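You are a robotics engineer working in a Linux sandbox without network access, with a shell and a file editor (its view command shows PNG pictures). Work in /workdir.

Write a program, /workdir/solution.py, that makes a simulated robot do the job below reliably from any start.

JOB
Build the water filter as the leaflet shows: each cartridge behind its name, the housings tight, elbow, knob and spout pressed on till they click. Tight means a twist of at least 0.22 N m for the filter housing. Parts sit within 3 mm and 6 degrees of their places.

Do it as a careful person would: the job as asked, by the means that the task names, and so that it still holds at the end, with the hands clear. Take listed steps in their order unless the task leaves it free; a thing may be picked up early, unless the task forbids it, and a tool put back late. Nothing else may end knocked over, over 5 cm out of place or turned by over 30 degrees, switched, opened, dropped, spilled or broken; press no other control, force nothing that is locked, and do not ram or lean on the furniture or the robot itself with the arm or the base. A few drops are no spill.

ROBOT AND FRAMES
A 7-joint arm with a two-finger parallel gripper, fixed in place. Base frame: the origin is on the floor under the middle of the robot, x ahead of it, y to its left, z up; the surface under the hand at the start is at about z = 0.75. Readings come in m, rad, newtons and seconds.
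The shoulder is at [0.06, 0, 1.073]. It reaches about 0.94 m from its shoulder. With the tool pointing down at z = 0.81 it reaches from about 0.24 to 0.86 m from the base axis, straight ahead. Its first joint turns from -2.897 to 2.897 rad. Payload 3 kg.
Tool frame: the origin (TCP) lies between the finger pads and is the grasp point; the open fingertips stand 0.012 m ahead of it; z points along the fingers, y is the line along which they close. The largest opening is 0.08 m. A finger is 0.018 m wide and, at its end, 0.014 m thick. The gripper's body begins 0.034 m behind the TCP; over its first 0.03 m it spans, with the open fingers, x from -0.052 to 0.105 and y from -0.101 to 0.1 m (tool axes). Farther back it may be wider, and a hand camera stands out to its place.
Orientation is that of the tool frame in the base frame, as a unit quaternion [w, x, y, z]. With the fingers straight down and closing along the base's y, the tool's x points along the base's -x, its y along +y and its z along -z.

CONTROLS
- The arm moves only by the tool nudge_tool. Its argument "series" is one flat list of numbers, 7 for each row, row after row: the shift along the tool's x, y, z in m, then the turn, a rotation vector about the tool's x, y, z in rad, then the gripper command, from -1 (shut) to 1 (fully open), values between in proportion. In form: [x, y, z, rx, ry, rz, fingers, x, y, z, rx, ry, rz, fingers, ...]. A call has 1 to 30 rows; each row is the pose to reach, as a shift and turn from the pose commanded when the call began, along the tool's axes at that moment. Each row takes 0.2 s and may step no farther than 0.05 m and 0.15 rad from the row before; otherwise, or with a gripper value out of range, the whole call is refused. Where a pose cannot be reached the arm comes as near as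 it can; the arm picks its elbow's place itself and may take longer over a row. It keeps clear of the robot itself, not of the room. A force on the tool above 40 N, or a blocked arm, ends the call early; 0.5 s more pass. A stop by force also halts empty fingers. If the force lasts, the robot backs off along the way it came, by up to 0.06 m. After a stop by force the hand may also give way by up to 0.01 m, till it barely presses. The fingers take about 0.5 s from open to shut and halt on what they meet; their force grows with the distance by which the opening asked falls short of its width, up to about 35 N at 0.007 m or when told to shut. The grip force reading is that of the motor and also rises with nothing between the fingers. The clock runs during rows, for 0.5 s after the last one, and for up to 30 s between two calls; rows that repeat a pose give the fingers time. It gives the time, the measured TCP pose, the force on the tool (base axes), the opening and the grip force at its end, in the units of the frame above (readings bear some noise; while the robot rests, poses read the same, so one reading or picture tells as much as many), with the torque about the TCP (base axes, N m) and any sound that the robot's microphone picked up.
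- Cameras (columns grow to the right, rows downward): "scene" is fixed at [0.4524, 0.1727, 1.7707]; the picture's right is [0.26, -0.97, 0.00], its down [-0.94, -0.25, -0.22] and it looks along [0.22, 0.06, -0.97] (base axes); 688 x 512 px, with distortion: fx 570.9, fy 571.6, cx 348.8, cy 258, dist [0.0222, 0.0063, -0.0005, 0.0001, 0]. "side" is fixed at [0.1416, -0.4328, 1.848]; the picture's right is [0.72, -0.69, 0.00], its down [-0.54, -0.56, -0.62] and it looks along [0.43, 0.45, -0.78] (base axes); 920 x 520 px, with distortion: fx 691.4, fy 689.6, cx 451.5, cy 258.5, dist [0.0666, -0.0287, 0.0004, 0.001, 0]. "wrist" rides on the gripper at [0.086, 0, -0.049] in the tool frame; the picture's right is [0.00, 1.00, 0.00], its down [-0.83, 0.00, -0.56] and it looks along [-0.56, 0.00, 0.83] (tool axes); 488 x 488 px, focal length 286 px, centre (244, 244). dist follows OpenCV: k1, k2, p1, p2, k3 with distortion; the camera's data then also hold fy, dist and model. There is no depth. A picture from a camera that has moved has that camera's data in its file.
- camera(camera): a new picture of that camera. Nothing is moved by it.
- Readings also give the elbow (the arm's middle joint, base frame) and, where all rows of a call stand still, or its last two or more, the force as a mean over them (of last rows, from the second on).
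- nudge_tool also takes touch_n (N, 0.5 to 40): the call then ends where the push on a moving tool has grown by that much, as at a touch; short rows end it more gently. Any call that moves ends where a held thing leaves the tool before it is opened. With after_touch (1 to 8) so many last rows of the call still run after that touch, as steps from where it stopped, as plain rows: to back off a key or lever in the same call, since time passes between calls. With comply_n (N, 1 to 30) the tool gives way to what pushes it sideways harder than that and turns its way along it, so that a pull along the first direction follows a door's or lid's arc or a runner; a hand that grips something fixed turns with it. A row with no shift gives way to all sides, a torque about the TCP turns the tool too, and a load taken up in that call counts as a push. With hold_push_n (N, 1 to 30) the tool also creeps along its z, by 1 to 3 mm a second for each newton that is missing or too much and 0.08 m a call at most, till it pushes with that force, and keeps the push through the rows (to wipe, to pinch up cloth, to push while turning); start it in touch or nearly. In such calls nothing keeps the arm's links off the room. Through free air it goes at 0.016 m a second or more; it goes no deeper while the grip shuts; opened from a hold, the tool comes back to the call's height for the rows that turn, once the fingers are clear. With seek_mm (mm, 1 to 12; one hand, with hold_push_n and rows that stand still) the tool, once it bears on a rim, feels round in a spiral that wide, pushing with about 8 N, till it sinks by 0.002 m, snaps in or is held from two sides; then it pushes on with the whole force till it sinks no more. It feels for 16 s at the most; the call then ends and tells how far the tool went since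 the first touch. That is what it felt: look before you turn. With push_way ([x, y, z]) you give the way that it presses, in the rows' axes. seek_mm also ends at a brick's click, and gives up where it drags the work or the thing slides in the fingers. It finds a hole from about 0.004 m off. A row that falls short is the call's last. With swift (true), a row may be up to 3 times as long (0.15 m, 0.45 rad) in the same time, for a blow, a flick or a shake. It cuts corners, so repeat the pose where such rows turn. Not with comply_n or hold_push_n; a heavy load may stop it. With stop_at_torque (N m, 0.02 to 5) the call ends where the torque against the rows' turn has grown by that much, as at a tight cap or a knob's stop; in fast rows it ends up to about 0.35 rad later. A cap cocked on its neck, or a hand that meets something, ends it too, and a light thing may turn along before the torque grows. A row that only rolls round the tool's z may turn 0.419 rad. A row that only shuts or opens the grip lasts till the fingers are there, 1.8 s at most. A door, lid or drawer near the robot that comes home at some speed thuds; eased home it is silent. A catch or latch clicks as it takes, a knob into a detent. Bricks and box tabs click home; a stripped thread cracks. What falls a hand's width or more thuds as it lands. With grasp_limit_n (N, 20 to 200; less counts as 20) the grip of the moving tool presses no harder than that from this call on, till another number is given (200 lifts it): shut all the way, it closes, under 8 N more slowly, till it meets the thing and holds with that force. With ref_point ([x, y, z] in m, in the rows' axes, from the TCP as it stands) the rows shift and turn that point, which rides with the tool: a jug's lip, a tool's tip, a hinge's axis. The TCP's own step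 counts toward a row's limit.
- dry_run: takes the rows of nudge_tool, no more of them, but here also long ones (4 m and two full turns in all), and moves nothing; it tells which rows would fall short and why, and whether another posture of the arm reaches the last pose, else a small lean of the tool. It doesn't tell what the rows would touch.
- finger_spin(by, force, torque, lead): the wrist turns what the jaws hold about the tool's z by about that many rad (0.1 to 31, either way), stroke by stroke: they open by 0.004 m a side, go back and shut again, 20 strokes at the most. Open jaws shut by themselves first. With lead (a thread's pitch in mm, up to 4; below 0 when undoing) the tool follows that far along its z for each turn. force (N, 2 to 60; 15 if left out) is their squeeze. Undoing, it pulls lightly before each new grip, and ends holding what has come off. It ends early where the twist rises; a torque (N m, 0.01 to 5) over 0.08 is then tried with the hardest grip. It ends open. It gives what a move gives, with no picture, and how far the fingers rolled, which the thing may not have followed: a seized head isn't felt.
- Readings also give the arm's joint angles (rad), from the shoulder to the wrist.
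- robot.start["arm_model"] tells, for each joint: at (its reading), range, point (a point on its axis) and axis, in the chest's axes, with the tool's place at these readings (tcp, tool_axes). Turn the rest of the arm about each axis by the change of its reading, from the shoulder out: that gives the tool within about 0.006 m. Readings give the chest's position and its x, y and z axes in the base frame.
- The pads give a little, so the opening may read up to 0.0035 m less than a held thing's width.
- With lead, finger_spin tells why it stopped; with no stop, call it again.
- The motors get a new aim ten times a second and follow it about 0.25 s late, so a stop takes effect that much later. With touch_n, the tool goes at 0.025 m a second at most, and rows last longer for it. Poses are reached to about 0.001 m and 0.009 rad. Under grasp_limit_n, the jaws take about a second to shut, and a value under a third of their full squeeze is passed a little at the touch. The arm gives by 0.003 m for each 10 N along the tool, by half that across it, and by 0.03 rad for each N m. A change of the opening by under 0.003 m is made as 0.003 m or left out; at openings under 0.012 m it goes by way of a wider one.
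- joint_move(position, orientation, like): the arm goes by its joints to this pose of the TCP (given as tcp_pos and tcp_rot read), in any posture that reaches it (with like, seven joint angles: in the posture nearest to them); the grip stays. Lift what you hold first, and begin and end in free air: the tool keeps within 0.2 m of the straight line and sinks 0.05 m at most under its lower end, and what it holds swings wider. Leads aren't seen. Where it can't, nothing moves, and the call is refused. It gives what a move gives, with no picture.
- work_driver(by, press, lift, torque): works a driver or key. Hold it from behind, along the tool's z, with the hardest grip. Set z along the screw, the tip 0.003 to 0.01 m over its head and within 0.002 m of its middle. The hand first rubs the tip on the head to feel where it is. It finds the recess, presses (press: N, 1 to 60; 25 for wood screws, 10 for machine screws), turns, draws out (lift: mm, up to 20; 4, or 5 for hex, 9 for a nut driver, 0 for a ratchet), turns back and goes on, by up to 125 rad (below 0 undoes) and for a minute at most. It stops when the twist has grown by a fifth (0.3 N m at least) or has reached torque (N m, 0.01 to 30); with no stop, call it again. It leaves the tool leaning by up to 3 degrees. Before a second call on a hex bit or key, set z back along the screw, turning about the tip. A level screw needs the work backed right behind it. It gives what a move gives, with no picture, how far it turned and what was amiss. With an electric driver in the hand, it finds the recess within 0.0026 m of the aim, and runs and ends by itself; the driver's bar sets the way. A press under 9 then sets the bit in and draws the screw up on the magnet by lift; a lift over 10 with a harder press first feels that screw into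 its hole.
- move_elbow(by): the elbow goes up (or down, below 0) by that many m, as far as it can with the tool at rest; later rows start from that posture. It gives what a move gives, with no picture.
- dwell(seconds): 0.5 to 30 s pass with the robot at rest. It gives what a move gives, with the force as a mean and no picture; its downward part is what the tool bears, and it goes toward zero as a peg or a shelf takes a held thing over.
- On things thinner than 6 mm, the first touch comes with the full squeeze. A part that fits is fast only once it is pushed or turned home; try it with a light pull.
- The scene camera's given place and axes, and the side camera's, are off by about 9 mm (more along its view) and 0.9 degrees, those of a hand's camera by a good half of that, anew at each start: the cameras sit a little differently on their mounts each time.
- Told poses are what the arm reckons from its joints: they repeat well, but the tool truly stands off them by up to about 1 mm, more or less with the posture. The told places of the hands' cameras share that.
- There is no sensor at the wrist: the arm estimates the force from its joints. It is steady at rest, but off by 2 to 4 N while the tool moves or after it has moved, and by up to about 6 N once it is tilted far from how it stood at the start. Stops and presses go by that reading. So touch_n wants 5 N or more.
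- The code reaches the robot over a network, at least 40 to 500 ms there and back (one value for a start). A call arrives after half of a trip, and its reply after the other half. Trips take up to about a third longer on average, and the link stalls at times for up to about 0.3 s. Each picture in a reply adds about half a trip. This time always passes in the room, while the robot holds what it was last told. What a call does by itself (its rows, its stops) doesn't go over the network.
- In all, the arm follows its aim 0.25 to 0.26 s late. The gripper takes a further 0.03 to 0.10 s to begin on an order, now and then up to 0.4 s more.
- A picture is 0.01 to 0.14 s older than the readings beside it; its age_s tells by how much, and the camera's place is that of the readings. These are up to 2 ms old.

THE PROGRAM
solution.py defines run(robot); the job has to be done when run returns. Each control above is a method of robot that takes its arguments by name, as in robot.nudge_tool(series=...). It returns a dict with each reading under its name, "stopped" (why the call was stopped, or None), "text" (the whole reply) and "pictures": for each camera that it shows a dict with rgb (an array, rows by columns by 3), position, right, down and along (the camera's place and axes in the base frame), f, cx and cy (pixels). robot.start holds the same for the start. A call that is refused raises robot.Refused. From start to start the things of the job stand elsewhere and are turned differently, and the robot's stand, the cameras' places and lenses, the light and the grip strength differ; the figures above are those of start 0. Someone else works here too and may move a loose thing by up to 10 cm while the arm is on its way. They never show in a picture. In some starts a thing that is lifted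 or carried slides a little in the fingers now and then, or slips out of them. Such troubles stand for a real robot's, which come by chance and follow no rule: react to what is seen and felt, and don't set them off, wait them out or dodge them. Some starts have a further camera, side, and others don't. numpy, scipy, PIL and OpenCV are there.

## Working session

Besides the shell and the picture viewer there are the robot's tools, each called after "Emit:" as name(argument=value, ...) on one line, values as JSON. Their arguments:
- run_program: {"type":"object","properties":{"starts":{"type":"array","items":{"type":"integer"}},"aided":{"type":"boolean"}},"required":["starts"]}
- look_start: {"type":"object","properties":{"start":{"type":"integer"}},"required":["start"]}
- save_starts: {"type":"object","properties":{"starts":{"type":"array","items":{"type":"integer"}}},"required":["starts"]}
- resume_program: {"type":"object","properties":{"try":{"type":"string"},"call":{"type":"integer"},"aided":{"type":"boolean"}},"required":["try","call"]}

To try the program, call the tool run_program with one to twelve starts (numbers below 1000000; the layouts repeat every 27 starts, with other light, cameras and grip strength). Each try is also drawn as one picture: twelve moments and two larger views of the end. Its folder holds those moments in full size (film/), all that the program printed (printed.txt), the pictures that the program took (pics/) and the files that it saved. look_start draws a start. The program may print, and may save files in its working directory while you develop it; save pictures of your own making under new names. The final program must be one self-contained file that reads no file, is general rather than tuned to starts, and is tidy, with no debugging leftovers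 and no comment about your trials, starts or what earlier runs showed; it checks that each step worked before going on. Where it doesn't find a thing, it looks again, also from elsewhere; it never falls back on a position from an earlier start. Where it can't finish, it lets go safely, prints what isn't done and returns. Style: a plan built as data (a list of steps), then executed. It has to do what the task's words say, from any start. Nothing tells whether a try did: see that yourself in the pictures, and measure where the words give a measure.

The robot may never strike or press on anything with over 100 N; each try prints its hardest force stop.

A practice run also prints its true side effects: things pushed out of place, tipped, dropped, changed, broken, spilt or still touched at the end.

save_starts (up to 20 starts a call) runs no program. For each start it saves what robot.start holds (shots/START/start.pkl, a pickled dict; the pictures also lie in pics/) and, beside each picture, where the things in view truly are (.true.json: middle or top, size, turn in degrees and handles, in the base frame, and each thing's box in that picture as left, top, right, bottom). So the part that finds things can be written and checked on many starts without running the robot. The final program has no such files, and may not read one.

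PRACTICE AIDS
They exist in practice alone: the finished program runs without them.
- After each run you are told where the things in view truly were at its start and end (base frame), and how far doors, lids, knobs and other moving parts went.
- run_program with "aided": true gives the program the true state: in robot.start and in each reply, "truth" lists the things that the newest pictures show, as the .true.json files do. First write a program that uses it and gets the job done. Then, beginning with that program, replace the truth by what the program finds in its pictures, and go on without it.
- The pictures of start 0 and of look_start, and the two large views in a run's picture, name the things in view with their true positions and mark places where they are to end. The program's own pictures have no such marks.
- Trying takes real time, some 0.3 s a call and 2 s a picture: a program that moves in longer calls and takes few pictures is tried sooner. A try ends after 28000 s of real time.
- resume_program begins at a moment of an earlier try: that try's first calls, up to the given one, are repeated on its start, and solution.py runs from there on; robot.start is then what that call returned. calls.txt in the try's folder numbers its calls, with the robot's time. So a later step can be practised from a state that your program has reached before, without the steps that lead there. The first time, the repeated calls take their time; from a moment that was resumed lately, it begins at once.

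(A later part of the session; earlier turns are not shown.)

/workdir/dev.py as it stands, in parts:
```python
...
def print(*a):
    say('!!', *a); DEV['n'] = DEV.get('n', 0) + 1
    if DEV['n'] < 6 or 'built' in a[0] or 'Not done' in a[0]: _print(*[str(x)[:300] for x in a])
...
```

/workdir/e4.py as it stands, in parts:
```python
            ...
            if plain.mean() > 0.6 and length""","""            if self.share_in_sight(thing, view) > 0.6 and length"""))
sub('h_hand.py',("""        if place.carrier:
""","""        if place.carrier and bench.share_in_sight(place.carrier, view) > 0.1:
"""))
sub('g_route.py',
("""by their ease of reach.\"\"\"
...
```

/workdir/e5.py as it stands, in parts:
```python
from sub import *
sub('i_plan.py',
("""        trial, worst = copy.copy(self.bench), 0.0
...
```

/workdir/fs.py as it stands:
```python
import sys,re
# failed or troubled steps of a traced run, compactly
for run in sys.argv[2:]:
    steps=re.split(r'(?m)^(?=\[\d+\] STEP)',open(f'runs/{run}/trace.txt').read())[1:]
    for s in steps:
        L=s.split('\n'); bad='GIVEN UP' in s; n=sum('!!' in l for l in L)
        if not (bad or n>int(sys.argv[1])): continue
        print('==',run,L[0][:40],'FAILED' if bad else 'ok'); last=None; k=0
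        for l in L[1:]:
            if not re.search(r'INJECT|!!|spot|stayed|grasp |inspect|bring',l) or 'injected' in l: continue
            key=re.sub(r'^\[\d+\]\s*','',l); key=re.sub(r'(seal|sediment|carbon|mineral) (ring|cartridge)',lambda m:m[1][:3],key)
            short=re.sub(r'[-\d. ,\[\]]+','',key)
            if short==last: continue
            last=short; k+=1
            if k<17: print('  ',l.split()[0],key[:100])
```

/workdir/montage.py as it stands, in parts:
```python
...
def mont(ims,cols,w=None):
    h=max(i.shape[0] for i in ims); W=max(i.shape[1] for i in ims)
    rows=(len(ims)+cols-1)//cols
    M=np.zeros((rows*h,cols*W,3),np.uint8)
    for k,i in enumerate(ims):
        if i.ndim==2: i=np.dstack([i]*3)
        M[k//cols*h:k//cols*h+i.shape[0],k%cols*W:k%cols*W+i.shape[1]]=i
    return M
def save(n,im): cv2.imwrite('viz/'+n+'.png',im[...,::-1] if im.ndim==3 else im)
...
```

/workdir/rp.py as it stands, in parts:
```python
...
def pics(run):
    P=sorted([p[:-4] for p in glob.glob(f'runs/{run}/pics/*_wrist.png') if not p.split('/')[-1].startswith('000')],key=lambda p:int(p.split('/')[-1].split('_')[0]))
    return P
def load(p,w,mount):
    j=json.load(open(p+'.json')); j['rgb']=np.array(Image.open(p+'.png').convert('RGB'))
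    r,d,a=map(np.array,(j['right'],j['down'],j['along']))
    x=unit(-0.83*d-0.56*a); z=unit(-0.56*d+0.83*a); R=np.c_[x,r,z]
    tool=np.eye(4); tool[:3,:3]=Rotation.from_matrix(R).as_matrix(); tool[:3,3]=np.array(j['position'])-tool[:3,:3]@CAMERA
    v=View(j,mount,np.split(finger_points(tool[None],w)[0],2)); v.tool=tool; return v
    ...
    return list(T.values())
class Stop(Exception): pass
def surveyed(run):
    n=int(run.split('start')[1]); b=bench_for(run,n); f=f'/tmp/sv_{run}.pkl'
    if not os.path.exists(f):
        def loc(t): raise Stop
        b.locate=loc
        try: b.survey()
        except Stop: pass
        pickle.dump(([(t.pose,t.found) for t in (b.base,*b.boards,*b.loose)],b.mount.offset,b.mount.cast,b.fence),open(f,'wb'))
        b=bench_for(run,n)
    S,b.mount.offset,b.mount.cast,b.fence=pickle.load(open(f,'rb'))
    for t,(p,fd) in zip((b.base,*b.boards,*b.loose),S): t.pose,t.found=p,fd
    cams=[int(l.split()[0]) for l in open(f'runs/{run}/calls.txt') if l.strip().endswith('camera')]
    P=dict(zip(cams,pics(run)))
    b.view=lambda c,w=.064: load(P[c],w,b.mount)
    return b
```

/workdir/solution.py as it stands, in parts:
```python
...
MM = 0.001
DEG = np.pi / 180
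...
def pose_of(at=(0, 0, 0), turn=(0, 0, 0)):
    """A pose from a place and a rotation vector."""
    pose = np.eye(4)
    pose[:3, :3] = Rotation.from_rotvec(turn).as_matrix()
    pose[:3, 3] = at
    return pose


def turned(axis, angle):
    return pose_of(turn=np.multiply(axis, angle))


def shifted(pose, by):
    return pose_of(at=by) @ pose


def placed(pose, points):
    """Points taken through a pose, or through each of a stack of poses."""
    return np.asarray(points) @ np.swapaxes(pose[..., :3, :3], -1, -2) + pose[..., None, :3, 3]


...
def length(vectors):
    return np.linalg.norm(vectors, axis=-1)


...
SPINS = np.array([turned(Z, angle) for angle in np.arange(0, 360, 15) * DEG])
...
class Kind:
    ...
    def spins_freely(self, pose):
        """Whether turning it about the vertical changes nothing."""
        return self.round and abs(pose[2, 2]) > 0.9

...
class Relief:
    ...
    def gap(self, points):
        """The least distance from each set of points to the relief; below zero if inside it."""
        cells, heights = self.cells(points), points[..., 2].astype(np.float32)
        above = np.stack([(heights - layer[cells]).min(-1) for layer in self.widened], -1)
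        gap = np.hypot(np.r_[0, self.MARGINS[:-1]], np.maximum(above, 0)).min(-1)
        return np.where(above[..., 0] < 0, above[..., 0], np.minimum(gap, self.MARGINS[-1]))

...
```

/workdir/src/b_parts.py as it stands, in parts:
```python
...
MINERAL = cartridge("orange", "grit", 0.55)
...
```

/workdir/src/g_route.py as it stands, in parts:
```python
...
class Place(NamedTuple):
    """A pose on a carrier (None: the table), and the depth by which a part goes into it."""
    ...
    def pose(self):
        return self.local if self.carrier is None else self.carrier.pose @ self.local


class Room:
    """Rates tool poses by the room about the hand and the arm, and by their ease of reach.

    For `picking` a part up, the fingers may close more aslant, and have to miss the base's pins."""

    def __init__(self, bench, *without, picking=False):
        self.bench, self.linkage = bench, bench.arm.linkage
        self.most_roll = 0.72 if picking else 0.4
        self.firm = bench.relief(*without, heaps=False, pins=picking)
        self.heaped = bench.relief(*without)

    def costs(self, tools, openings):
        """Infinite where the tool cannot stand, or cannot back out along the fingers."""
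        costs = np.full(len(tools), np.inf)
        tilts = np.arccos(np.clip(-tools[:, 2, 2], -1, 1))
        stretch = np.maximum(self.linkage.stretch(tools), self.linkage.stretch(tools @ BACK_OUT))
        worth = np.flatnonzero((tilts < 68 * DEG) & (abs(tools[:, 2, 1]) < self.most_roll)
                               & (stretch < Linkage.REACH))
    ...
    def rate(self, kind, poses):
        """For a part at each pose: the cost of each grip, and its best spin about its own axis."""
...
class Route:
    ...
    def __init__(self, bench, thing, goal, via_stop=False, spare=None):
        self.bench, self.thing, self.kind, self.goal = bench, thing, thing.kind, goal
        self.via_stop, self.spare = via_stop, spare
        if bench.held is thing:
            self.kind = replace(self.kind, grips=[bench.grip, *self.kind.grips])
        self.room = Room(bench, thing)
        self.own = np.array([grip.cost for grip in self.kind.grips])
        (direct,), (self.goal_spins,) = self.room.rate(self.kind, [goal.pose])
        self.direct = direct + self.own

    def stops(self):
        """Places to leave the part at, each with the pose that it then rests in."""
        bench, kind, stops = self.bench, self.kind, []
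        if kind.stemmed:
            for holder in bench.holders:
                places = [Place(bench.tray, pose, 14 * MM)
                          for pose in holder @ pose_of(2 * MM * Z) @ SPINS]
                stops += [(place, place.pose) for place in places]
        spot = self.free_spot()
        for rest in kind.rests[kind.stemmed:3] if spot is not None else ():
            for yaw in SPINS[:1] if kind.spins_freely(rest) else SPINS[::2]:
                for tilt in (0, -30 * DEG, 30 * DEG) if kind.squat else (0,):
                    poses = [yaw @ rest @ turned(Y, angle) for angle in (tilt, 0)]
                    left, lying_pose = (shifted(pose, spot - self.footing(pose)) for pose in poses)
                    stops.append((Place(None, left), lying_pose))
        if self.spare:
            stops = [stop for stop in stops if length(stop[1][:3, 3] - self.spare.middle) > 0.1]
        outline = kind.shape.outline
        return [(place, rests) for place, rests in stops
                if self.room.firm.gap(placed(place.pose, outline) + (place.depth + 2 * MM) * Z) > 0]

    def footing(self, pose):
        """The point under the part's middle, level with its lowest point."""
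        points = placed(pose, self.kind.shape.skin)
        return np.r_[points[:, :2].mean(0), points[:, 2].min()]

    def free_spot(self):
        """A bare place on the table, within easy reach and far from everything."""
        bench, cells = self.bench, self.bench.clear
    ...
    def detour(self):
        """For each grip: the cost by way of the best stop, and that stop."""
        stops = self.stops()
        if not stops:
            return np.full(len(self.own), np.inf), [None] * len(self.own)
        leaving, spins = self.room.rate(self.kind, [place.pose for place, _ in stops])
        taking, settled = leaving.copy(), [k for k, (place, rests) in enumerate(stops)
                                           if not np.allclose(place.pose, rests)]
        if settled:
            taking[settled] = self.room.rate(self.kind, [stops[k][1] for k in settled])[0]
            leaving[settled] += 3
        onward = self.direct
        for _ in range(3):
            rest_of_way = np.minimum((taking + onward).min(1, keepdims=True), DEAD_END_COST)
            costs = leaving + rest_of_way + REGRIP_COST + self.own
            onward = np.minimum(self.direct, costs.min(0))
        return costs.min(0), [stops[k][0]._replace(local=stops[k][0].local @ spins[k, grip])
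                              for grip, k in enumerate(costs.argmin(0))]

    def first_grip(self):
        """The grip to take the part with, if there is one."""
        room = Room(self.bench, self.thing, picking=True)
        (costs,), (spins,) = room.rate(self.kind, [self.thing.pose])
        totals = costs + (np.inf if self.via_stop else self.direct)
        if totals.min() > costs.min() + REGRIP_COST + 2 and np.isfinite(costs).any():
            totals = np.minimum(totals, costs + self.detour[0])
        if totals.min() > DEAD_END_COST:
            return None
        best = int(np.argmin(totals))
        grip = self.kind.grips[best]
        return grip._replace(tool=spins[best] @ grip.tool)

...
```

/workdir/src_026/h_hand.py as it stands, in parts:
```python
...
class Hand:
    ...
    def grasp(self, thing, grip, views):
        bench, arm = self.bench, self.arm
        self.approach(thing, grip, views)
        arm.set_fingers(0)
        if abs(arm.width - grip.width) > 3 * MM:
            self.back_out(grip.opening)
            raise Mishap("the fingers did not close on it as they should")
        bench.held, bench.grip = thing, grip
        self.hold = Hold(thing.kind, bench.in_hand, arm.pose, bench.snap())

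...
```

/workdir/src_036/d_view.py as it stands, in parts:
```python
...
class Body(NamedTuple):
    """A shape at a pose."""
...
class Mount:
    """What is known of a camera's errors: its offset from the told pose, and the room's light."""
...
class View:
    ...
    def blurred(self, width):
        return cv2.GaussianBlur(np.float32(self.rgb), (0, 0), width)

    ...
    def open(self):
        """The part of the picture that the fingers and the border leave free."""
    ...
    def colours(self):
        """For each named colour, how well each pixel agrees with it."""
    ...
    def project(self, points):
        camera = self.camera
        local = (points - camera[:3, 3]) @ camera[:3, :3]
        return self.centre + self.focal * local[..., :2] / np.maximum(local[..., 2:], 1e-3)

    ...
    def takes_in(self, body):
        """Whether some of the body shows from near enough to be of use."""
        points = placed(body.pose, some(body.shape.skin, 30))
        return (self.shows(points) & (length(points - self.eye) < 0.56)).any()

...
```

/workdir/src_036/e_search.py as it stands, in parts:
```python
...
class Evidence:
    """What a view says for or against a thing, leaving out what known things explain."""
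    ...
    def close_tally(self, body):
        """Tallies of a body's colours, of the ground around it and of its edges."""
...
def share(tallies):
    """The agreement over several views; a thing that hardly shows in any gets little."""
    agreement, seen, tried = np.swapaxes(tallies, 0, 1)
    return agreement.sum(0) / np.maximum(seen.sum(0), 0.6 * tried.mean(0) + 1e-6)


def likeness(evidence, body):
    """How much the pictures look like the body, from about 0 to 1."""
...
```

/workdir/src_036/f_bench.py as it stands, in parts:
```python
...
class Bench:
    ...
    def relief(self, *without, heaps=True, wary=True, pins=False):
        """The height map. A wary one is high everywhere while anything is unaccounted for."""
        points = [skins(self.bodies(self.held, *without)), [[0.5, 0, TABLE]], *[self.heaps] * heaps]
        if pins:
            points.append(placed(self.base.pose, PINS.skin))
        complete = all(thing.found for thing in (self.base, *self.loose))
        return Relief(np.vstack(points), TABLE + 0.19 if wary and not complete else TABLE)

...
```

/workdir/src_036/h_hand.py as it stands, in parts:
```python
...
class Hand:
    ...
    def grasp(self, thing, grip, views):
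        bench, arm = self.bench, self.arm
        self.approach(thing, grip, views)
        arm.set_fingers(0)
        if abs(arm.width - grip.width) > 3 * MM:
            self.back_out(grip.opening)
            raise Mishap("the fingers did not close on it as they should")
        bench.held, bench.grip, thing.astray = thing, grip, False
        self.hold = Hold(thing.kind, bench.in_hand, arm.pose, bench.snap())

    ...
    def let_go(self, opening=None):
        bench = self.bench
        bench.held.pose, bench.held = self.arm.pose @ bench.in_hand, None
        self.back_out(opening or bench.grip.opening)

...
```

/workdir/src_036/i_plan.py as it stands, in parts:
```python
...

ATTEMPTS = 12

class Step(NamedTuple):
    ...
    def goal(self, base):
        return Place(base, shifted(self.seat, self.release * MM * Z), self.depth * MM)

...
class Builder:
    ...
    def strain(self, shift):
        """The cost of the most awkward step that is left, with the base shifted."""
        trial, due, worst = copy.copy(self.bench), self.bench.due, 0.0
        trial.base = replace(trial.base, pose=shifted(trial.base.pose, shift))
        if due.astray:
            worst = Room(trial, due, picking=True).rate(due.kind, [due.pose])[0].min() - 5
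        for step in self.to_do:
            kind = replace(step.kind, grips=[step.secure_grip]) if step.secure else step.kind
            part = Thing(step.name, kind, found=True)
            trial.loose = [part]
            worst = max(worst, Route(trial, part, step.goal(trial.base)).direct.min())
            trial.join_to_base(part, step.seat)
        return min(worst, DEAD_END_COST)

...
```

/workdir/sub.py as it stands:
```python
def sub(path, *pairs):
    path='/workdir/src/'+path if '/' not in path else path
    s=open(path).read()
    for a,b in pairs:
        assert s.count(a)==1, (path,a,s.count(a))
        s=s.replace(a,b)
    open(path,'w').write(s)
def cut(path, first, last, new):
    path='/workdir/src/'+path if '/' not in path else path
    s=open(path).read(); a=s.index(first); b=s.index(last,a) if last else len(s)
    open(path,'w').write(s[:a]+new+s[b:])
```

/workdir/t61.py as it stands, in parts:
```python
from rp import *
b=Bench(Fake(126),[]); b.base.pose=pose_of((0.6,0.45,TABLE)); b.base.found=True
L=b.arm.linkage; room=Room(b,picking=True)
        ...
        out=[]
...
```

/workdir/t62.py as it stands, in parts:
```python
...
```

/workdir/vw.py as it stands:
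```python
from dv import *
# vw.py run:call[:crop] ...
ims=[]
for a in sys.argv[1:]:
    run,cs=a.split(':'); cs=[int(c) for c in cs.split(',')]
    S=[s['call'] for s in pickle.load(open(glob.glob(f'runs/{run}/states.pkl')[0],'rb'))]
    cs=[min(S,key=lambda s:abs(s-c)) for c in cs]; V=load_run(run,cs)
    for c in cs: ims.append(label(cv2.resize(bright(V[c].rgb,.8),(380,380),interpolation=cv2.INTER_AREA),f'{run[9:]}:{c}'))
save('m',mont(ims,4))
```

```bash
cd /workdir; export OMP_NUM_THREADS=1; cat > e8.py <<'EOF'
from sub import *
sub('g_route.py',
("""    For `picking` a part up, the fingers may close more aslant, and have to miss the base's pins.\"\"\"

    def __init__(self, bench, *without, picking=False):
        self.bench, self.linkage = bench, bench.arm.linkage
        self.most_roll = 0.72 if picking else 0.4
        self.firm = bench.relief(*without, heaps=False, pins=picking)
""","""    The fingers close about level, unless they may do so `aslant`.\"\"\"

    def __init__(self, bench, *without, pins=False, aslant=False):
        self.bench, self.linkage = bench, bench.arm.linkage
        self.most_roll = 0.72 if aslant else 0.24
        self.firm = bench.relief(*without, heaps=False, pins=pins)
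"""),
("""        self.room = Room(bench, thing)
        self.own = np.array([grip.cost for grip in self.kind.grips])
        (direct,), (self.goal_spins,) = self.room.rate(self.kind, [goal.pose])
""","""        self.room = Room(bench, thing, aslant=thing.astray)
        self.own = np.array([grip.cost for grip in self.kind.grips])
        (direct,), (self.goal_spins,) = Room(bench, thing).rate(self.kind, [goal.pose])
"""),
("""        spot = self.free_spot()
        for rest in kind.rests[kind.stemmed:3] if spot is not None else ():
""","""        spot, rests = self.free_spot(), list(kind.rests[kind.stemmed:3])
        if self.thing.astray and self.thing.pose[2, 2] < 0.95:
            rests.append(self.thing.pose)
        for rest in rests if spot is not None else ():
"""),
("Room(self.bench, self.thing, picking=True)","Room(self.bench, self.thing, pins=True, aslant=True)"))
sub('i_plan.py',("Room(trial, due, picking=True)","Room(trial, due, aslant=True)"))
sub('h_hand.py',
("bench.held, bench.grip, thing.astray = thing, grip, False","bench.held, bench.grip = thing, grip"),
("""        bench = self.bench
        bench.held.pose, bench.held = self.arm.pose @ bench.in_hand, None
""","""        bench, thing = self.bench, self.bench.held
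        thing.pose, thing.astray, bench.held = self.arm.pose @ bench.in_hand, False, None
"""))
EOF
python e8.py; sed -i 's/picking=True/pins=True,aslant=True/' ob2.py t57.py t61.py t62.py; sed -i 's/b.due=t$/b.due=t; t.astray=True/' t57.py; python t62.py; python t57.py 2>&1 | cut -c1-150
```

```text
[True, True, True, True, True, True, True, True, True, True, True, True]
[ 0.878 -0.294  0.764] 0.8771767741175203 [[ 0.212 -0.977  0.019]
 [-0.033 -0.026 -0.999]
 [ 0.977  0.211 -0.038]]
[np.int64(254), np.int64(254), np.int64(8), np.int64(8), np.int64(8), np.int64(8), np.float64(3.7)]
6.377509355545044
[[-0.041 -0.985  0.166  0.85 ]
 [-0.953 -0.012 -0.304 -0.236]
 [ 0.301 -0.17  -0.938  0.78 ]
 [ 0.     0.     0.     1.   ]] (0.026000000000000002, 0.042, 1.972) [3.797]
   to None [ 0.516 -0.856 -0.038] [ 0.296 -0.18  -0.938] 5.184455394744873
033_start108 661 hou [np.int64(572), np.int64(472), np.int64(254), np.int64(4), np.int64(0), np.int64(0), np.float64(inf)] 0.7s
033_start113 305 seal [np.int64(542), np.int64(424), np.int64(86), np.int64(48), np.int64(45), np.int64(45), np.float64(0.5)] 9.2s
   tool z [-0.08  -0.179 -0.981] y [-0.564  0.819 -0.104] w 0.0044 0.0184 cost [0.54] heap gap 0.022
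   to None [-0.45   0.696  0.56 ] [ 0.021 -0.195 -0.981]
033_start113 525 min [np.int64(636), np.int64(524), np.int64(200), np.int64(30), np.int64(0), np.int64(0), np.float64(inf)] 0.6s
033_start113 871 hou [np.int64(576), np.int64(472), np.int64(382), np.int64(48), np.int64(38), np.int64(36), np.float64(1.1)] 4.0s
   tool z [-0.013  0.259 -0.966] y [ 0.081 -0.962 -0.259] w 0.0565 0.0645 cost [1.114] heap gap 0.022
   to None [0.866 0.5   0.   ] [ 0.  0. -1.]
033_start113 1255 spout [np.int64(254), np.int64(254), np.int64(216), np.int64(102), np.int64(102), np.int64(75), np.float64(0.1)] 4.0s
   tool z [ 0.029 -0.072 -0.997] y [-0.92   0.389 -0.055] w 0.026000000000000002 0.042 cost [0.14] heap gap 0.022
   to None [ 0.998  0.    -0.063] [-0.061  0.225 -0.972]
033_start117 837 elbow [np.int64(24), np.int64(24), np.int64(24), np.int64(8), np.int64(5), np.int64(4), np.float64(2.1)] 5.5s
   tool z [ 0.285 -0.447 -0.848] y [0.958 0.101 0.269] w 0.0395 0.0535 cost [4.761] heap gap 0.006
   to None [ 0.866  0.    -0.5  ] [ 0.5   -0.    -0.866]
033_start117 724 hou [np.int64(576), np.int64(472), np.int64(256), np.int64(82), np.int64(1), np.int64(1), np.float64(16.2)] 3.6s
   tool z [ 0.045  0.698 -0.715] y [ 0.998 -0.065 -0.   ] w 0.0565 0.0645 cost [16.23] heap gap -0.053
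   to None [ 0.065  0.998 -0.011] [ 0.045  0.698 -0.715]
```

```bash
cd /workdir; export OMP_NUM_THREADS=1; cat > e9.py <<'EOF'
from sub import *
sub('g_route.py',("""class Room:
""","""class Stop(NamedTuple):
    \"\"\"A place to leave a part at, the pose that it then settles in, and the cost of the risk.\"\"\"
    place: Place
    pose: np.ndarray
    risk: float = 0.0


class Room:
"""))
cut('g_route.py','    def stops(self):','    def footing(self','''    def stops(self):
        """The stops that have room for the part."""
        stops = self.stops_in_holders() + self.stops_on_table()
        if self.spare:
            stops = [stop for stop in stops if length(stop.pose[:3, 3] - self.spare.middle) > 0.1]
        return [stop for stop in stops if self.room.firm.gap(
            placed(stop.place.pose, self.kind.shape.outline) + (stop.place.depth + 2 * MM) * Z) > 0]

    def stops_in_holders(self):
        places = [Place(self.bench.tray, pose, 14 * MM) for holder in self.bench.holders
                  for pose in holder @ pose_of(2 * MM * Z) @ SPINS if self.kind.stemmed]
        return [Stop(place, place.pose) for place in places]

    def stops_on_table(self):
        """A part is left in one of its rests; one that has gone astray also just as it lies."""
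        kind, spot, stops = self.kind, self.free_spot(), []
        rests = [(rest, 0) for rest in kind.rests[kind.stemmed:3]]
        if self.thing.astray and self.thing.pose[2, 2] < 0.95:
            rests.append((self.thing.pose, 6))
        for rest, risk in rests if spot is not None else ():
            for yaw in SPINS[:1] if kind.spins_freely(rest) else SPINS[::2]:
                for tilt in (0, -30 * DEG, 30 * DEG) if kind.squat and not risk else (0,):
                    poses = [yaw @ rest @ turned(Y, angle) for angle in (tilt, 0)]
                    left, settled = (shifted(pose, spot - self.footing(pose)) for pose in poses)
                    stops.append(Stop(Place(None, left), settled, risk + 3 * bool(tilt)))
        return stops

''')
cut('g_route.py','        leaving, spins = self.room.rate(self.kind, [place.pose','        onward = self.direct','''        places, poses, risks = zip(*stops)
        leaving, spins = self.room.rate(self.kind, [place.pose for place in places])
        taking = leaving.copy()
        tilted = [k for k, place in enumerate(places) if not np.allclose(place.pose, poses[k])]
        if tilted:
            taking[tilted] = self.room.rate(self.kind, [poses[k] for k in tilted])[0]
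        leaving += np.array(risks)[:, None]
''')
sub('g_route.py',("[stops[k][0]._replace(local=stops[k][0].local @ spins[k, grip])","[places[k]._replace(local=places[k].local @ spins[k, grip])"))
sub('i_plan.py',("ATTEMPTS = 12","ATTEMPTS = 16"))
EOF
python e9.py; sed -i 's/^class Stop(Exception): pass/class Halt(Exception): pass/; s/raise Stop/raise Halt/; s/except Stop/except Halt/' rp.py t41.py; python t62.py | tail -2; python t57.py 2>&1 | cut -c1-150 | grep "to \|start"; awk 'length>100 {print FILENAME": "FNR}' src/*.py; cat src/*.py dev.py inject.py > solution.py; python -c "import solution"
```

```text
 [ 0.     0.     0.     1.   ]] (0.026000000000000002, 0.042, 1.972) [3.797]
   to None [ 0.516 -0.856 -0.038] [ 0.296 -0.18  -0.938] 3.9965248107910156
033_start108 661 hou [np.int64(572), np.int64(472), np.int64(254), np.int64(4), np.int64(0), np.int64(0), np.float64(inf)] 0.6s
033_start113 305 seal [np.int64(542), np.int64(424), np.int64(86), np.int64(48), np.int64(45), np.int64(45), np.float64(0.5)] 3.0s
   to None [-0.5    0.     0.866] [-0.235  0.257 -0.937]
033_start113 525 min [np.int64(636), np.int64(524), np.int64(200), np.int64(30), np.int64(0), np.int64(0), np.float64(inf)] 0.5s
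033_start113 871 hou [np.int64(576), np.int64(472), np.int64(382), np.int64(48), np.int64(38), np.int64(36), np.float64(1.1)] 3.7s
   to None [0.866 0.5   0.   ] [ 0.  0. -1.]
033_start113 1255 spout [np.int64(254), np.int64(254), np.int64(216), np.int64(102), np.int64(102), np.int64(75), np.float64(0.1)] 3.9s
   to None [ 0.998  0.    -0.063] [-0.061  0.225 -0.972]
033_start117 837 elbow [np.int64(24), np.int64(24), np.int64(24), np.int64(8), np.int64(5), np.int64(4), np.float64(2.1)] 5.1s
   to None [ 0.866  0.    -0.5  ] [ 0.5   -0.    -0.866]
033_start117 724 hou [np.int64(576), np.int64(472), np.int64(256), np.int64(82), np.int64(1), np.int64(1), np.float64(16.2)] 3.6s
   to None [0.5   0.866 0.   ] [ 0.354  0.612 -0.707]
```

Emit:
run_program(starts=[110,114,119,122,128], aided=true)

```text
start 110: the program ran to its end; ended at 2983 s after 1118 calls; force stops 0; side effects: filter case1 was dropped, not set down; filter case2 was dropped, not set down; filter spout was dropped, not set down; filter case0 was dropped, not set down; picture: runs/038_start110/film.png
truly, at the start (base frame, m): filter base middle [0.66, 0.139, 0.779], turned 15.0 degrees; seal ring middle [0.617, 0.354, 0.768], turned 96.0 degrees; sediment cartridge middle [0.791, 0.461, 0.803], turned -125.0 degrees; seal ring middle [0.714, 0.364, 0.768], turned 96.0 degrees; carbon cartridge middle [0.607, 0.453, 0.803], turned 96.0 degrees; seal ring middle [0.812, 0.374, 0.768], turned 96.0 degrees; mineral cartridge middle [0.704, 0.463, 0.803], turned 96.0 degrees; filter housing middle [0.624, -0.09, 0.822], turned 87.0 degrees; filter housing middle [0.722, -0.095, 0.822], turned 87.0 degrees; filter housing middle [0.826, -0.093, 0.822], turned 137.0 degrees;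 inlet elbow middle [0.594, -0.185, 0.767], turned -140.0 degrees; valve knob middle [0.705, -0.2, 0.768], turned 87.0 degrees; filter spout middle [0.801, -0.205, 0.844], turned -93.0 degrees; cartridge board middle [0.71, 0.412, 0.758], turned -84.0 degrees
truly, at the end (base frame, m): filter base middle [0.66, 0.14, 0.779], turned 16.0 degrees; seal ring middle [0.652, 0.167, 0.78], turned -122.0 degrees; sediment cartridge middle [0.567, 0.143, 0.837], turned -123.0 degrees; seal ring middle [0.567, 0.143, 0.78], turned -97.0 degrees; carbon cartridge middle [0.652, 0.166, 0.837], turned 111.0 degrees; seal ring middle [0.737, 0.191, 0.78], turned -132.0 degrees; mineral cartridge middle [0.737, 0.19, 0.837], turned -180.0 degrees; filter housing middle [0.652, 0.167, 0.846], turned 23.0 degrees; filter housing middle [0.567, 0.143, 0.846], turned 94.0 degrees; filter housing middle [0.737, 0.191, 0.846], turned -164.0 degrees; inlet elbow middle [0.571, 0.056, 0.8], turned 15.0 degrees; valve knob middle [0.672, 0.095, 0.794], turned 161.0 degrees; filter spout middle [0.783, 0.099, 0.865], turned 15.0 degrees; filter leaflet middle [0.995, 0.147, 0.883], turned -90.0 degrees; housing board middle [0.72, -0.142, 0.762], turned -93.0 degrees
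sea+ sea+ sea+ sed+ car+ min+ hou+ hou+ hou+ elb+ kno+ spo+

start 114: the program ran to its end; ended at 1132 s after 331 calls; force stops 0; side effects: none; picture: runs/038_start114/film.png
truly, at the start (base frame, m): filter base middle [0.679, 0.069, 0.779], turned -22.0 degrees; seal ring middle [0.577, 0.324, 0.768], turned 90.0 degrees; sediment cartridge middle [0.773, 0.424, 0.803], turned 90.0 degrees; seal ring middle [0.675, 0.324, 0.768], turned 90.0 degrees; carbon cartridge middle [0.589, 0.428, 0.803], turned -156.0 degrees; seal ring middle [0.773, 0.324, 0.768], turned 90.0 degrees; mineral cartridge middle [0.677, 0.443, 0.803], turned 169.0 degrees; filter housing middle [0.553, -0.134, 0.822], turned 93.0 degrees; filter housing middle [0.65, -0.13, 0.822], turned 93.0 degrees; filter housing middle [0.746, -0.11, 0.822], turned -138.0 degrees; inlet elbow middle [0.545, -0.241, 0.78], turned -87.0 degrees; valve knob middle [0.628, -0.232, 0.768], turned -63.0 degrees; filter spout middle [0.74, -0.232, 0.844], turned -87.0 degrees; housing board middle [0.653, -0.178, 0.762], turned -87.0 degrees
truly, at the end (base frame, m): filter base middle [0.679, 0.069, 0.779], turned -22.0 degrees; seal ring middle [0.577, 0.324, 0.768], turned 90.0 degrees; sediment cartridge middle [0.773, 0.424, 0.803], turned 90.0 degrees; seal ring middle [0.675, 0.324, 0.768], turned 90.0 degrees; carbon cartridge middle [0.589, 0.428, 0.803], turned -156.0 degrees; seal ring middle [0.773, 0.324, 0.768], turned 90.0 degrees; mineral cartridge middle [0.677, 0.443, 0.803], turned 169.0 degrees; filter housing middle [0.553, -0.134, 0.822], turned 93.0 degrees; filter housing middle [0.65, -0.13, 0.822], turned 93.0 degrees; filter housing middle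 [0.746, -0.11, 0.822], turned -138.0 degrees; inlet elbow middle [0.545, -0.241, 0.78], turned -87.0 degrees; valve knob middle [0.628, -0.232, 0.768], turned -63.0 degrees; filter spout middle [0.74, -0.232, 0.844], turned -87.0 degrees; cartridge board middle [0.675, 0.372, 0.758], turned -90.0 degrees; filter leaflet middle [0.95, 0.159, 0.883], turned -90.0 degrees; napkin middle [0.617, 0.564, 0.77], its own corners [[0.641, 0.543, 0.751], [0.505, 0.536, 0.77], [0.535, 0.582, 0.814], [0.758, 0.584, 0.756]], 21% lying open

start 119: the program ran to its end; ended at 2870 s after 1072 calls; force stops 1, the hardest at 40 N; side effects: filter case2 was dropped, not set down; filter spout was dropped, not set down; filter mineral was dropped, not set down; filter case1 was dropped, not set down; filter case0 was dropped, not set down; picture: runs/038_start119/film.png
truly, at the start (base frame, m): filter base middle [0.608, -0.023, 0.779], turned -162.0 degrees; seal ring middle [0.567, 0.207, 0.768], turned 95.0 degrees; sediment cartridge middle [0.753, 0.325, 0.803], turned 95.0 degrees; seal ring middle [0.665, 0.216, 0.768], turned 95.0 degrees; carbon cartridge middle [0.537, 0.312, 0.803], turned -94.0 degrees; seal ring middle [0.762, 0.226, 0.768], turned 95.0 degrees; mineral cartridge middle [0.637, 0.314, 0.803], turned 65.0 degrees; filter housing middle [0.565, -0.215, 0.822], turned 85.0 degrees; filter housing middle [0.663, -0.223, 0.822], turned 85.0 degrees; filter housing middle [0.746, -0.248, 0.822], turned 158.0 degrees; inlet elbow middle [0.545, -0.319, 0.78], turned -95.0 degrees; valve knob middle [0.642, -0.328, 0.768], turned 85.0 degrees; filter spout middle [0.738, -0.336, 0.844], turned -95.0 degrees; housing board middle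 [0.659, -0.271, 0.762], turned -95.0 degrees
truly, at the end (base frame, m): filter base middle [0.608, -0.023, 0.779], turned -163.0 degrees; seal ring middle [0.7, -0.023, 0.78], turned -88.0 degrees; sediment cartridge middle [0.7, -0.023, 0.837], turned -167.0 degrees; seal ring middle [0.617, -0.049, 0.78], turned -82.0 degrees; carbon cartridge middle [0.616, -0.05, 0.837], turned -146.0 degrees; seal ring middle [0.532, -0.076, 0.78], turned 68.0 degrees; mineral cartridge middle [0.532, -0.076, 0.837], turned 133.0 degrees; filter housing middle [0.7, -0.023, 0.846], turned -147.0 degrees; filter housing middle [0.616, -0.049, 0.846], turned -160.0 degrees; filter housing middle [0.532, -0.075, 0.846], turned -23.0 degrees; inlet elbow middle [0.676, 0.047, 0.787], turned -106.0 degrees; valve knob middle [0.594, 0.021, 0.794], turned 23.0 degrees; filter spout middle [0.539, -0.024, 0.795], turned -141.0 degrees; housing board middle [0.659, -0.271, 0.762], turned -95.0 degrees; filter leaflet middle [0.948, 0.093, 0.883], turned -89.0 degrees; cartridge board middle [0.66, 0.264, 0.758], turned -85.0 degrees
sea+ sea+ sea+ sed+ car+ min+ hou+ hou+ hou+ elb- kno+ spo-

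start 122: the program ran to its end; ended at 2927 s after 1150 calls; force stops 2, the hardest at 59 N; side effects: filter case0 was dropped, not set down; filter case1 was dropped, not set down; filter case2 was dropped, not set down; filter spout was dropped, not set down; picture: runs/038_start122/film.png
truly, at the start (base frame, m): filter base middle [0.609, -0.297, 0.779], turned 141.0 degrees; seal ring middle [0.678, -0.099, 0.768], turned 50.0 degrees; sediment cartridge middle [0.888, -0.127, 0.803], turned 0.0 degrees; seal ring middle [0.754, -0.162, 0.768], turned 50.0 degrees; carbon cartridge middle [0.742, -0.022, 0.803], turned 50.0 degrees; seal ring middle [0.829, -0.225, 0.768], turned 50.0 degrees; mineral cartridge middle [0.818, -0.085, 0.803], turned 50.0 degrees; filter housing middle [0.354, -0.408, 0.822], turned 52.0 degrees; filter housing middle [0.431, -0.469, 0.822], turned 52.0 degrees; filter housing middle [0.524, -0.523, 0.822], turned -165.0 degrees; inlet elbow middle [0.28, -0.471, 0.767], turned 174.0 degrees; valve knob middle [0.357, -0.545, 0.768], turned 52.0 degrees; filter spout middle [0.446, -0.628, 0.763], turned -87.0 degrees; housing board middle [0.402, -0.506, 0.762], turned -128.0 degrees
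truly, at the end (base frame, m): filter base middle [0.574, -0.289, 0.779], turned 138.0 degrees; seal ring middle [0.62, -0.369, 0.78], turned -31.0 degrees; sediment cartridge middle [0.62, -0.369, 0.837], turned -148.0 degrees; seal ring middle [0.556, -0.31, 0.78], turned -40.0 degrees; carbon cartridge middle [0.583, -0.236, 0.798], turned -29.0 degrees; seal ring middle [0.489, -0.252, 0.78], turned 32.0 degrees; mineral cartridge middle [0.489, -0.251, 0.837], turned 108.0 degrees; filter housing middle [0.489, -0.251, 0.846], turned 112.0 degrees; filter housing middle [0.555, -0.31, 0.846], turned -93.0 degrees; filter housing middle [0.62, -0.369, 0.846], turned 152.0 degrees; inlet elbow middle [0.692, -0.32, 0.8], turned 137.0 degrees; valve knob middle [0.496, 0.03, 0.76], turned 56.0 degrees; filter spout middle [0.543, -0.164, 0.865], turned 134.0 degrees; cartridge board middle [0.784, -0.125, 0.758], turned -130.0 degrees
sea+ sea+ sea+ sed+ car+ min+ hou+ hou+ hou+ elb+ kno- spo+

start 128: the program ran to its end; ended at 3263 s after 1361 calls; force stops 0; side effects: filter spout was dropped, not set down; filter case0 was dropped, not set down; filter case1 was dropped, not set down; picture: runs/038_start128/film.png
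truly, at the start (base frame, m): filter base middle [0.688, 0.096, 0.779], turned -171.0 degrees; seal ring middle [0.566, 0.358, 0.768], turned 96.0 degrees; sediment cartridge middle [0.75, 0.478, 0.803], turned 96.0 degrees; seal ring middle [0.664, 0.368, 0.768], turned 96.0 degrees; carbon cartridge middle [0.576, 0.448, 0.803], turned 128.0 degrees; seal ring middle [0.761, 0.379, 0.768], turned 96.0 degrees; mineral cartridge middle [0.653, 0.468, 0.803], turned 96.0 degrees; filter housing middle [0.57, -0.075, 0.822], turned 89.0 degrees; filter housing middle [0.668, -0.076, 0.822], turned 89.0 degrees; filter housing middle [0.754, -0.074, 0.822], turned 156.0 degrees; inlet elbow middle [0.549, -0.259, 0.77], turned -92.0 degrees; valve knob middle [0.655, -0.182, 0.768], turned 89.0 degrees; filter spout middle [0.751, -0.184, 0.844], turned -91.0 degrees; checked towel middle [0.654, -0.35, 0.773], its own corners [[0.659, -0.344, 0.751], [0.725, -0.278, 0.756], [0.62, -0.344, 0.78], [0.523, -0.328, 0.751]], 20% lying open; housing board middle [0.667, -0.124, 0.762], turned -91.0 degrees
truly, at the end (base frame, m): filter base middle [0.686, 0.095, 0.779], turned -171.0 degrees; seal ring middle [0.604, 0.053, 0.78], turned -85.0 degrees; sediment cartridge middle [0.778, 0.08, 0.837], turned 76.0 degrees; seal ring middle [0.778, 0.081, 0.78], turned 133.0 degrees; carbon cartridge middle [0.69, 0.067, 0.837], turned 23.0 degrees; seal ring middle [0.769, 0.366, 0.765], turned 108.0 degrees; mineral cartridge middle [0.603, 0.054, 0.837], turned 162.0 degrees; filter housing middle [0.691, 0.067, 0.846], turned 81.0 degrees; filter housing middle [0.778, 0.08, 0.846], turned -61.0 degrees; filter housing middle [0.604, 0.054, 0.846], turned 22.0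 degrees; inlet elbow middle [0.559, -0.173, 0.78], turned -140.0 degrees; valve knob middle [0.68, 0.14, 0.794], turned -48.0 degrees; filter spout middle [0.569, 0.15, 0.865], turned -171.0 degrees; cartridge board middle [0.661, 0.417, 0.758], turned -84.0 degrees; filter leaflet middle [0.964, 0.151, 0.883], turned -85.0 degrees
sea+ sea- sea+ sed+ car+ min+ hou+ hou+ hou+ elb- kno+ spo+
```

```bash
cd /workdir; grep -v "move_elbow" runs/038_start114/trace.txt | cut -c1-150 | head -30; python fs.py 9 038_start119 038_start122 038_start128 | cut -c1-125 | grep -v "no more sweeps" | awk '/^==/{n=0} {n++; if(n<15) print}'
```

```text
[29]   support base 0.61 err[-0.6, -0.2, -0.4]
[29]   support base 0.62 err[-0.6, -0.2, -0.4]
[29]   support base 0.63 err[-0.6, -0.2, -0.4]
[29]   support base 0.60 err[-0.6, -0.2, -0.4]
[45]   MISSED mineral cartridge
[45]   FIND mineral cartridge
[61]   MISSED mineral cartridge
[72]   MISSED mineral cartridge
[92]   MISSED mineral cartridge
[92] !! looking round: the mineral cartridge is nowhere to be seen
[118]   support base 0.63 err[-0.4, -0.1, 0.5]
[118]   support base 0.62 err[-0.4, -0.1, 0.5]
[118]   support base 0.59 err[-0.4, -0.1, 0.5]
[118]   support base 0.61 err[-0.4, -0.1, 0.5]
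[136]   MISSED mineral cartridge
[136]   FIND mineral cartridge
[136] !! looking round: no more sweeps
[164]   support base 0.63 err[-0.5, -0.2, 0.5]
[164]   support base 0.61 err[-0.5, -0.2, 0.5]
[164]   support base 0.61 err[-0.5, -0.2, 0.5]
[164]   support base 0.59 err[-0.5, -0.2, 0.5]
[173]   MISSED board
[173]   MISSED mineral cartridge
[173]   FIND mineral cartridge
[173] !! looking round: no more sweeps
[203]   support base 0.63 err[-0.7, -0.1, -0.0]
[203]   support base 0.61 err[-0.7, -0.1, -0.0]
[203]   support base 0.61 err[-0.7, -0.1, -0.0]
[203]   support base 0.60 err[-0.7, -0.1, -0.0]
[212]   MISSED board
== 038_start119 [688] STEP elbow t=1740 cpu 228 rss 363 FAILED
   [694] stayed elbow True 0.58 err[0.7, -1.7, -0.1] z0.76 t0 y-95.0
   [694] grasp elbow w19 lean 51.5
   [707] bring to base lean 50.1
   [711] INJECT drop elbow 80 96 [696.3, 33.0, 965.5]
   [719] spot elbow False 2 err[20.0, -4.7, 167.6] z0.776 t90 y-106.0
   [775] !! elbow: the elbow is nowhere to be seen
   [783] spot elbow False 2 err[20.0, -4.7, 167.6] z0.776 t90 y-106.0
   [797] spot elbow False 2 err[20.0, -4.7, 167.6] z0.776 t90 y-106.0
   [811] spot elbow False 2 err[20.0, -4.7, 167.6] z0.776 t90 y-106.0
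   [826] spot elbow False 2 err[20.0, -4.7, 167.6] z0.776 t90 y-106.0
   [840] spot elbow False 2 err[20.0, -4.7, 167.6] z0.776 t90 y-106.0
== 038_start119 [912] STEP spout t=2346 cpu 354 rss 578 FAILED
   [919] stayed spout True 0.45 err[0.8, -1.6, -0.8] z0.756 t4 y-95.0
   [919] grasp spout w10 lean 4.0
   [930] bring to base lean 0.3
   [932] INJECT drop spout 17 31 [541.6, -42.8, 1076.8]
   [942] spot spout False 2 err[-6.7, 3.5, 222.9] z0.723 t66 y-141.0
   [1003] !! spout: the spout is nowhere to be seen
   [1009] spot spout False 2 err[-6.7, 3.5, 222.9] z0.723 t66 y-141.0
   [1023] spot spout False 2 err[-6.7, 3.5, 222.9] z0.723 t66 y-141.0
   [1038] spot spout False 2 err[-6.7, 3.5, 222.9] z0.723 t66 y-141.0
   [1051] spot spout False 2 err[-6.7, 3.5, 222.9] z0.723 t66 y-141.0
   [1065] spot spout False 2 err[-6.7, 3.5, 222.9] z0.723 t66 y-141.0
== 038_start122 [902] STEP knob t=2347 cpu 343 rss 359 FAILED
   [905] stayed knob True 0.85 err[-0.4, 1.6, 0.3] z0.758 t0
   [905] grasp knob w29 lean 50.0
   [916] bring to base lean 49.7
   [919] INJECT drop knob 38 58 [573.3, -319.6, 955.2]
   [928] spot knob False 2 err[4.5, 261.7, 188.0] z0.75 t180
   [950] spot knob True 10 err[0.7, 1.7, 1.5] z0.75 t180
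   [954] stayed knob True 0.78 err[0.4, 1.5, 1.7] z0.75 t180
   [954] grasp knob w29 lean 21.0
   [964] bring to table lean 39.4
   [978] stayed knob False 0.81 err[-0.3, 0.6, 0.0] z0.75 t180
   [985] spot knob True 2 err[-0.2, 1.1, 0.6] z0.75 t180
   [988] stayed knob True 0.69 err[-1.0, 0.9, 1.5] z0.75 t180
   [988] grasp knob w29 lean 47.7
== 038_start128 [119] STEP seal ring t=326 cpu 80 rss 35 FAILED
   [122] stayed sea True 0.84 err[0.6, 0.0, -0.4] z0.766 t0
   [122] grasp sea w4 lean 4.0
   [134] bring to base lean 4.0
   [135] INJECT drop sea 6 49 [741.9, 325.9, 832.6]
   [146] spot sea True 2 err[-0.4, 0.6, -0.8] z0.757 t10
   [152] stayed sea True 0.84 err[-0.2, 0.5, -0.2] z0.757 t10
   [152] grasp sea w4 lean 9.0
   [160] !! sea: the fingers met something on their way to it
   [168] stayed sea True 0.83 err[-0.2, 0.5, -0.1] z0.757 t10
   [168] grasp sea w4 lean 10.4
   [176] !! sea: the fingers met something on their way to it
   [183] stayed sea True 0.83 err[-0.5, 0.4, -0.1] z0.757 t10
   [183] grasp sea w4 lean 10.1
== 038_start128 [887] STEP elbow t=2246 cpu 345 rss 355 FAILED
   [891] stayed elbow True 0.49 err[-0.3, 0.9, 0.5] z0.75 t180 y-92.0
   [891] grasp elbow w40 lean 30.3
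   [902] bring to table lean 30.0
   [904] INJECT drop elbow 26 37 [409.8, -287.8, 836.6]
   [915] spot elbow True 2 err[-0.1, 0.8, 0.3] z0.748 t90 y-70.0
   [922] stayed elbow True 0.50 err[-0.2, 0.9, 0.1] z0.748 t90 y-70.0
   [922] grasp elbow w40 lean 4.9
   [933] bring to table lean 0.0
   [952] stayed elbow True 0.57 err[-0.1, 1.0, 0.4] z0.748 t90 y-91.0
   [952] grasp elbow w40 lean 5.8
   [963] bring to table lean 0.1
   [981] stayed elbow True 0.55 err[-0.9, 0.3, -0.0] z0.748 t90 y-90.0
   [981] grasp elbow w16 lean 4.1
```

```bash
cd /workdir; export OMP_NUM_THREADS=1; ls shots | tr '\n' ' '; cat > t63.py <<'EOF'
from rp import *
run='038_start114'; S={s['call']:s for s in pickle.load(open(f'runs/{run}/states.pkl','rb'))}
cams=[int(l.split()[0]) for l in open(f'runs/{run}/calls.txt') if l.strip().endswith('camera')]; P=dict(zip(cams,pics(run)))
s=S[min(c for c in S if c>45)]; m=Mount(); m.offset,m.cast=s['off'],s['cast']; print(m.cast)
body=Body(MINERAL.shape,pose_of((.677,.443,.758))); ims=[]
for c in cams:
    if c>45: break
    v=load(P[c],.08,m)
    if not v.takes_in(body): continue
    e=Evidence(v,np.empty((0,3))); t=e.close_tally(body); col,gr,ed=(share([x])[0] for x in t)
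    uv=v.project(placed(body.pose,body.shape.outline)); lo=np.maximum(uv.min(0)-14,0).astype(int); hi=np.minimum(uv.max(0)+14,488).astype(int)
    level=np.log(v.blurred(0.7).mean(2)+10); detail=cv2.GaussianBlur(abs(level-cv2.medianBlur(level,5)),(0,0),1); detail=np.float32(cv2.medianBlur(np.uint8(np.minimum(1000*detail,255)),7))
    mid=v.project(placed(body.pose,[[0,0,.04]]))[0].astype(int).clip(0,487)
    print(c,'d %.2f'%length(v.eye-body.pose[:3,3]),'like %.2f col %.2f gr %.2f ed %.2f'%(likeness([e],body),col,gr,ed),'median',np.median(detail),'at',detail[mid[1],mid[0]])
    crop=lambda a:cv2.resize(a[lo[1]:hi[1],lo[0]:hi[0]],(200,200))
    ims.append(np.vstack([crop(v.rgb),crop(np.uint8(255*np.dstack([np.float32(v.colours[k]) for k in ('orange','wood','grit')])))]))
save('m',mont(ims,8))
EOF
python t63.py
```

```text
0 1 10 100 101 102 105 107 108 109 11 110 111 112 113 114 115 116 117 12 120 121 126 13 14 15 16 17 18 19 2 20 21 22 23 24 25 26 27 28 29 3 30 31 32 33 34 35 36 37 38 39 4 5 58 6 66 7 70 76 79 8 82 83 84 88 9 92 96 98 99 [-0.12  -0.028]
11 d 0.45 like 0.51 col 0.68 gr 0.76 ed 0.61 median 8.0 at 23.0
14 d 0.40 like 0.48 col 0.52 gr 0.86 ed 0.75 median 10.0 at 10.0
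17 d 0.56 like 0.48 col 0.79 gr 0.54 ed 0.54 median 6.0 at 20.0
35 d 0.34 like 0.48 col 0.49 gr 0.93 ed 0.78 median 10.0 at 11.0
38 d 0.39 like 0.44 col 0.70 gr 0.57 ed 0.54 median 10.0 at 23.0
```

View /workdir/viz/m.png

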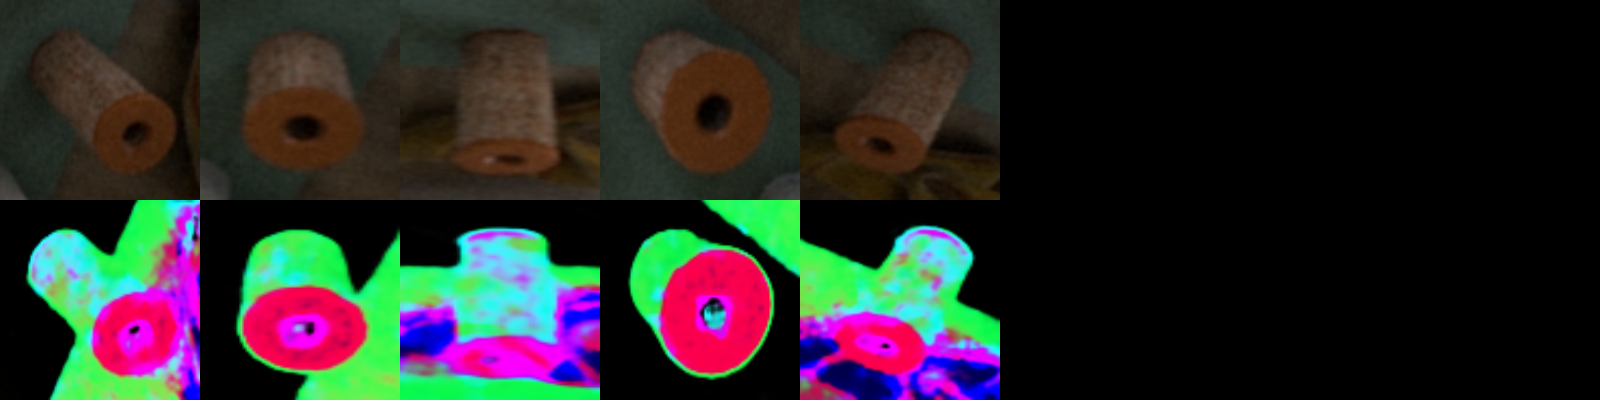

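```bash
cd /workdir; export OMP_NUM_THREADS=1; awk '/STEP carbon/{p=1} /STEP mineral/{p=0} p' runs/038_start122/trace.txt | grep -v "move_elbow\|strain\|MISSED" | cut -c1-140 | head -24; echo; awk '/STEP knob/{p=1} /STEP spout/{p=0} p' runs/038_start122/trace.txt | grep "grasp \|bring\|!!\|stayed" | cut -c1-110 | tail -n +8; echo;  awk '/STEP elbow/{p=1} /STEP knob/{p=0} p' runs/038_start128/trace.txt | grep "grasp \|bring\|!!\|stayed" | cut -c1-110 | tail -n +12; grep -h "40 N\|limit" runs/038_start1{19,22,28}/trace.txt | grep nudge | cut -c1-100; python vw.py 038_start119:719,723,942,946 038_start128:152,157,160 038_start122:988
```

```text
[353] STEP carbon cartridge t=838 cpu 168 rss 359
[356]   stayed carbon cartridge True 0.55 err[0.5, 1.2, 1.2] z0.758 t0
[356]   grasp carbon cartridge w40 lean 0.2
[363]   support carbon cartridge 0.55 err[0.2, 1.1, 0.9] z0.758 t0
[367]   grasped w=40.5 bias [0.4, 1.9, 2.0] [-1.5, -1.2, -0.0] 0.53
[369]   hold sup 0.46 err[0.7, 2.1, 1.3] z0.783 t0
[369]   bring to base lean 0.3
[371] INJECT drop carbon cartridge 13 22 [577.0, -289.4, 890.7]
[373] !! carbon cartridge: the part slipped (injected)
[375]   FIND carbon cartridge
[381]   spot carbon cartridge True 2 err[-0.3, 1.6, 1.2] z0.746 t85
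[385]   stayed carbon cartridge True 0.47 err[-0.3, 2.1, 1.1] z0.746 t85
[385]   grasp carbon cartridge w40 lean 8.8
[390]   support carbon cartridge 0.57 err[-0.2, 1.8, 0.7] z0.746 t85
[395]   grasped w=39.6 bias [3.5, -0.2, 0.8] [-0.8, -2.9, -0.0] 0.51
[397]   hold sup 0.36 err[0.9, 1.7, 1.0] z0.77 t84
[397]   bring to table lean 15.0
[401]   hold sup 0.23 err[-1.6, 0.4, 1.7] z0.766 t90
[403]   hold [-1.0, 0.4, 5.4] [-0.2, 4.5, -1.1] sup 0.23 err[-0.8, -0.5, -4.5] z0.749 t90
[403] !! carbon cartridge: it has slid in the fingers
[405]   hold sup 0.28 err[-0.5, 0.0, -4.2] z0.774 t90
[405]   bring to table lean 10.5
[408]   hold [0.2, -0.7, -0.9] [-0.1, -0.1, 0.7] sup 0.20 err[0.2, 1.4, -2.4] z0.768 t86
[411]   hold sup 0.33 err[0.8, 1.6, -3.3] z0.75 t86

[978]   stayed knob False 0.81 err[-0.3, 0.6, 0.0] z0.75 t180
[988]   stayed knob True 0.69 err[-1.0, 0.9, 1.5] z0.75 t180
[988]   grasp knob w29 lean 47.7
[1002]   bring to base lean 49.7
[1006] !! knob: it has slid in the fingers
[1008]   bring to base lean 45.2
[1013] !! knob: a move was cut short (stopped in row 1: the force on the tool passed its limit at 57 N (the re
[1015]   bring to base lean 44.7
[1019] !! knob: a move was cut short (stopped in row 1: the force on the tool passed its limit at 59 N (the re
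[1021]   bring to table lean 42.8
[1035]   stayed knob True 0.69 err[-0.1, 1.1, 0.0] z0.75 t180
[1035]   grasp knob w29 lean 19.9
[1046]   bring to table lean 40.2

[981]   grasp elbow w16 lean 4.1
[991]   bring to table lean 0.1
[1008]   stayed elbow True 0.58 err[-0.8, 0.2, 0.3] z0.748 t90 y-90.0
[1008]   grasp elbow w40 lean 24.6
[1017]   bring to table lean 30.0
[1035]   stayed elbow True 0.56 err[-0.4, 0.2, 0.1] z0.748 t90 y-91.0
[1035]   grasp elbow w40 lean 2.7
[1047]   bring to table lean 30.0
[1067]   stayed elbow True 0.55 err[-0.8, 0.7, 0.0] z0.748 t90 y-98.0
[1067]   grasp elbow w40 lean 24.2
[1079]   bring to board lean 65.0
[135]     nudge_tool {} z=0.7789 F [-0.3, -0.1, 1.5] w 0.0058 stopped in row 1: the force on the too
[1013]     nudge_tool {} z=0.8319 F [0.4, -0.4, -1.7] w 0.0285 stopped in row 1: the force on the to
[1019]     nudge_tool {} z=0.8323 F [0.6, -1.2, 1.4] w 0.0288 stopped in row 1: the force on the too
```

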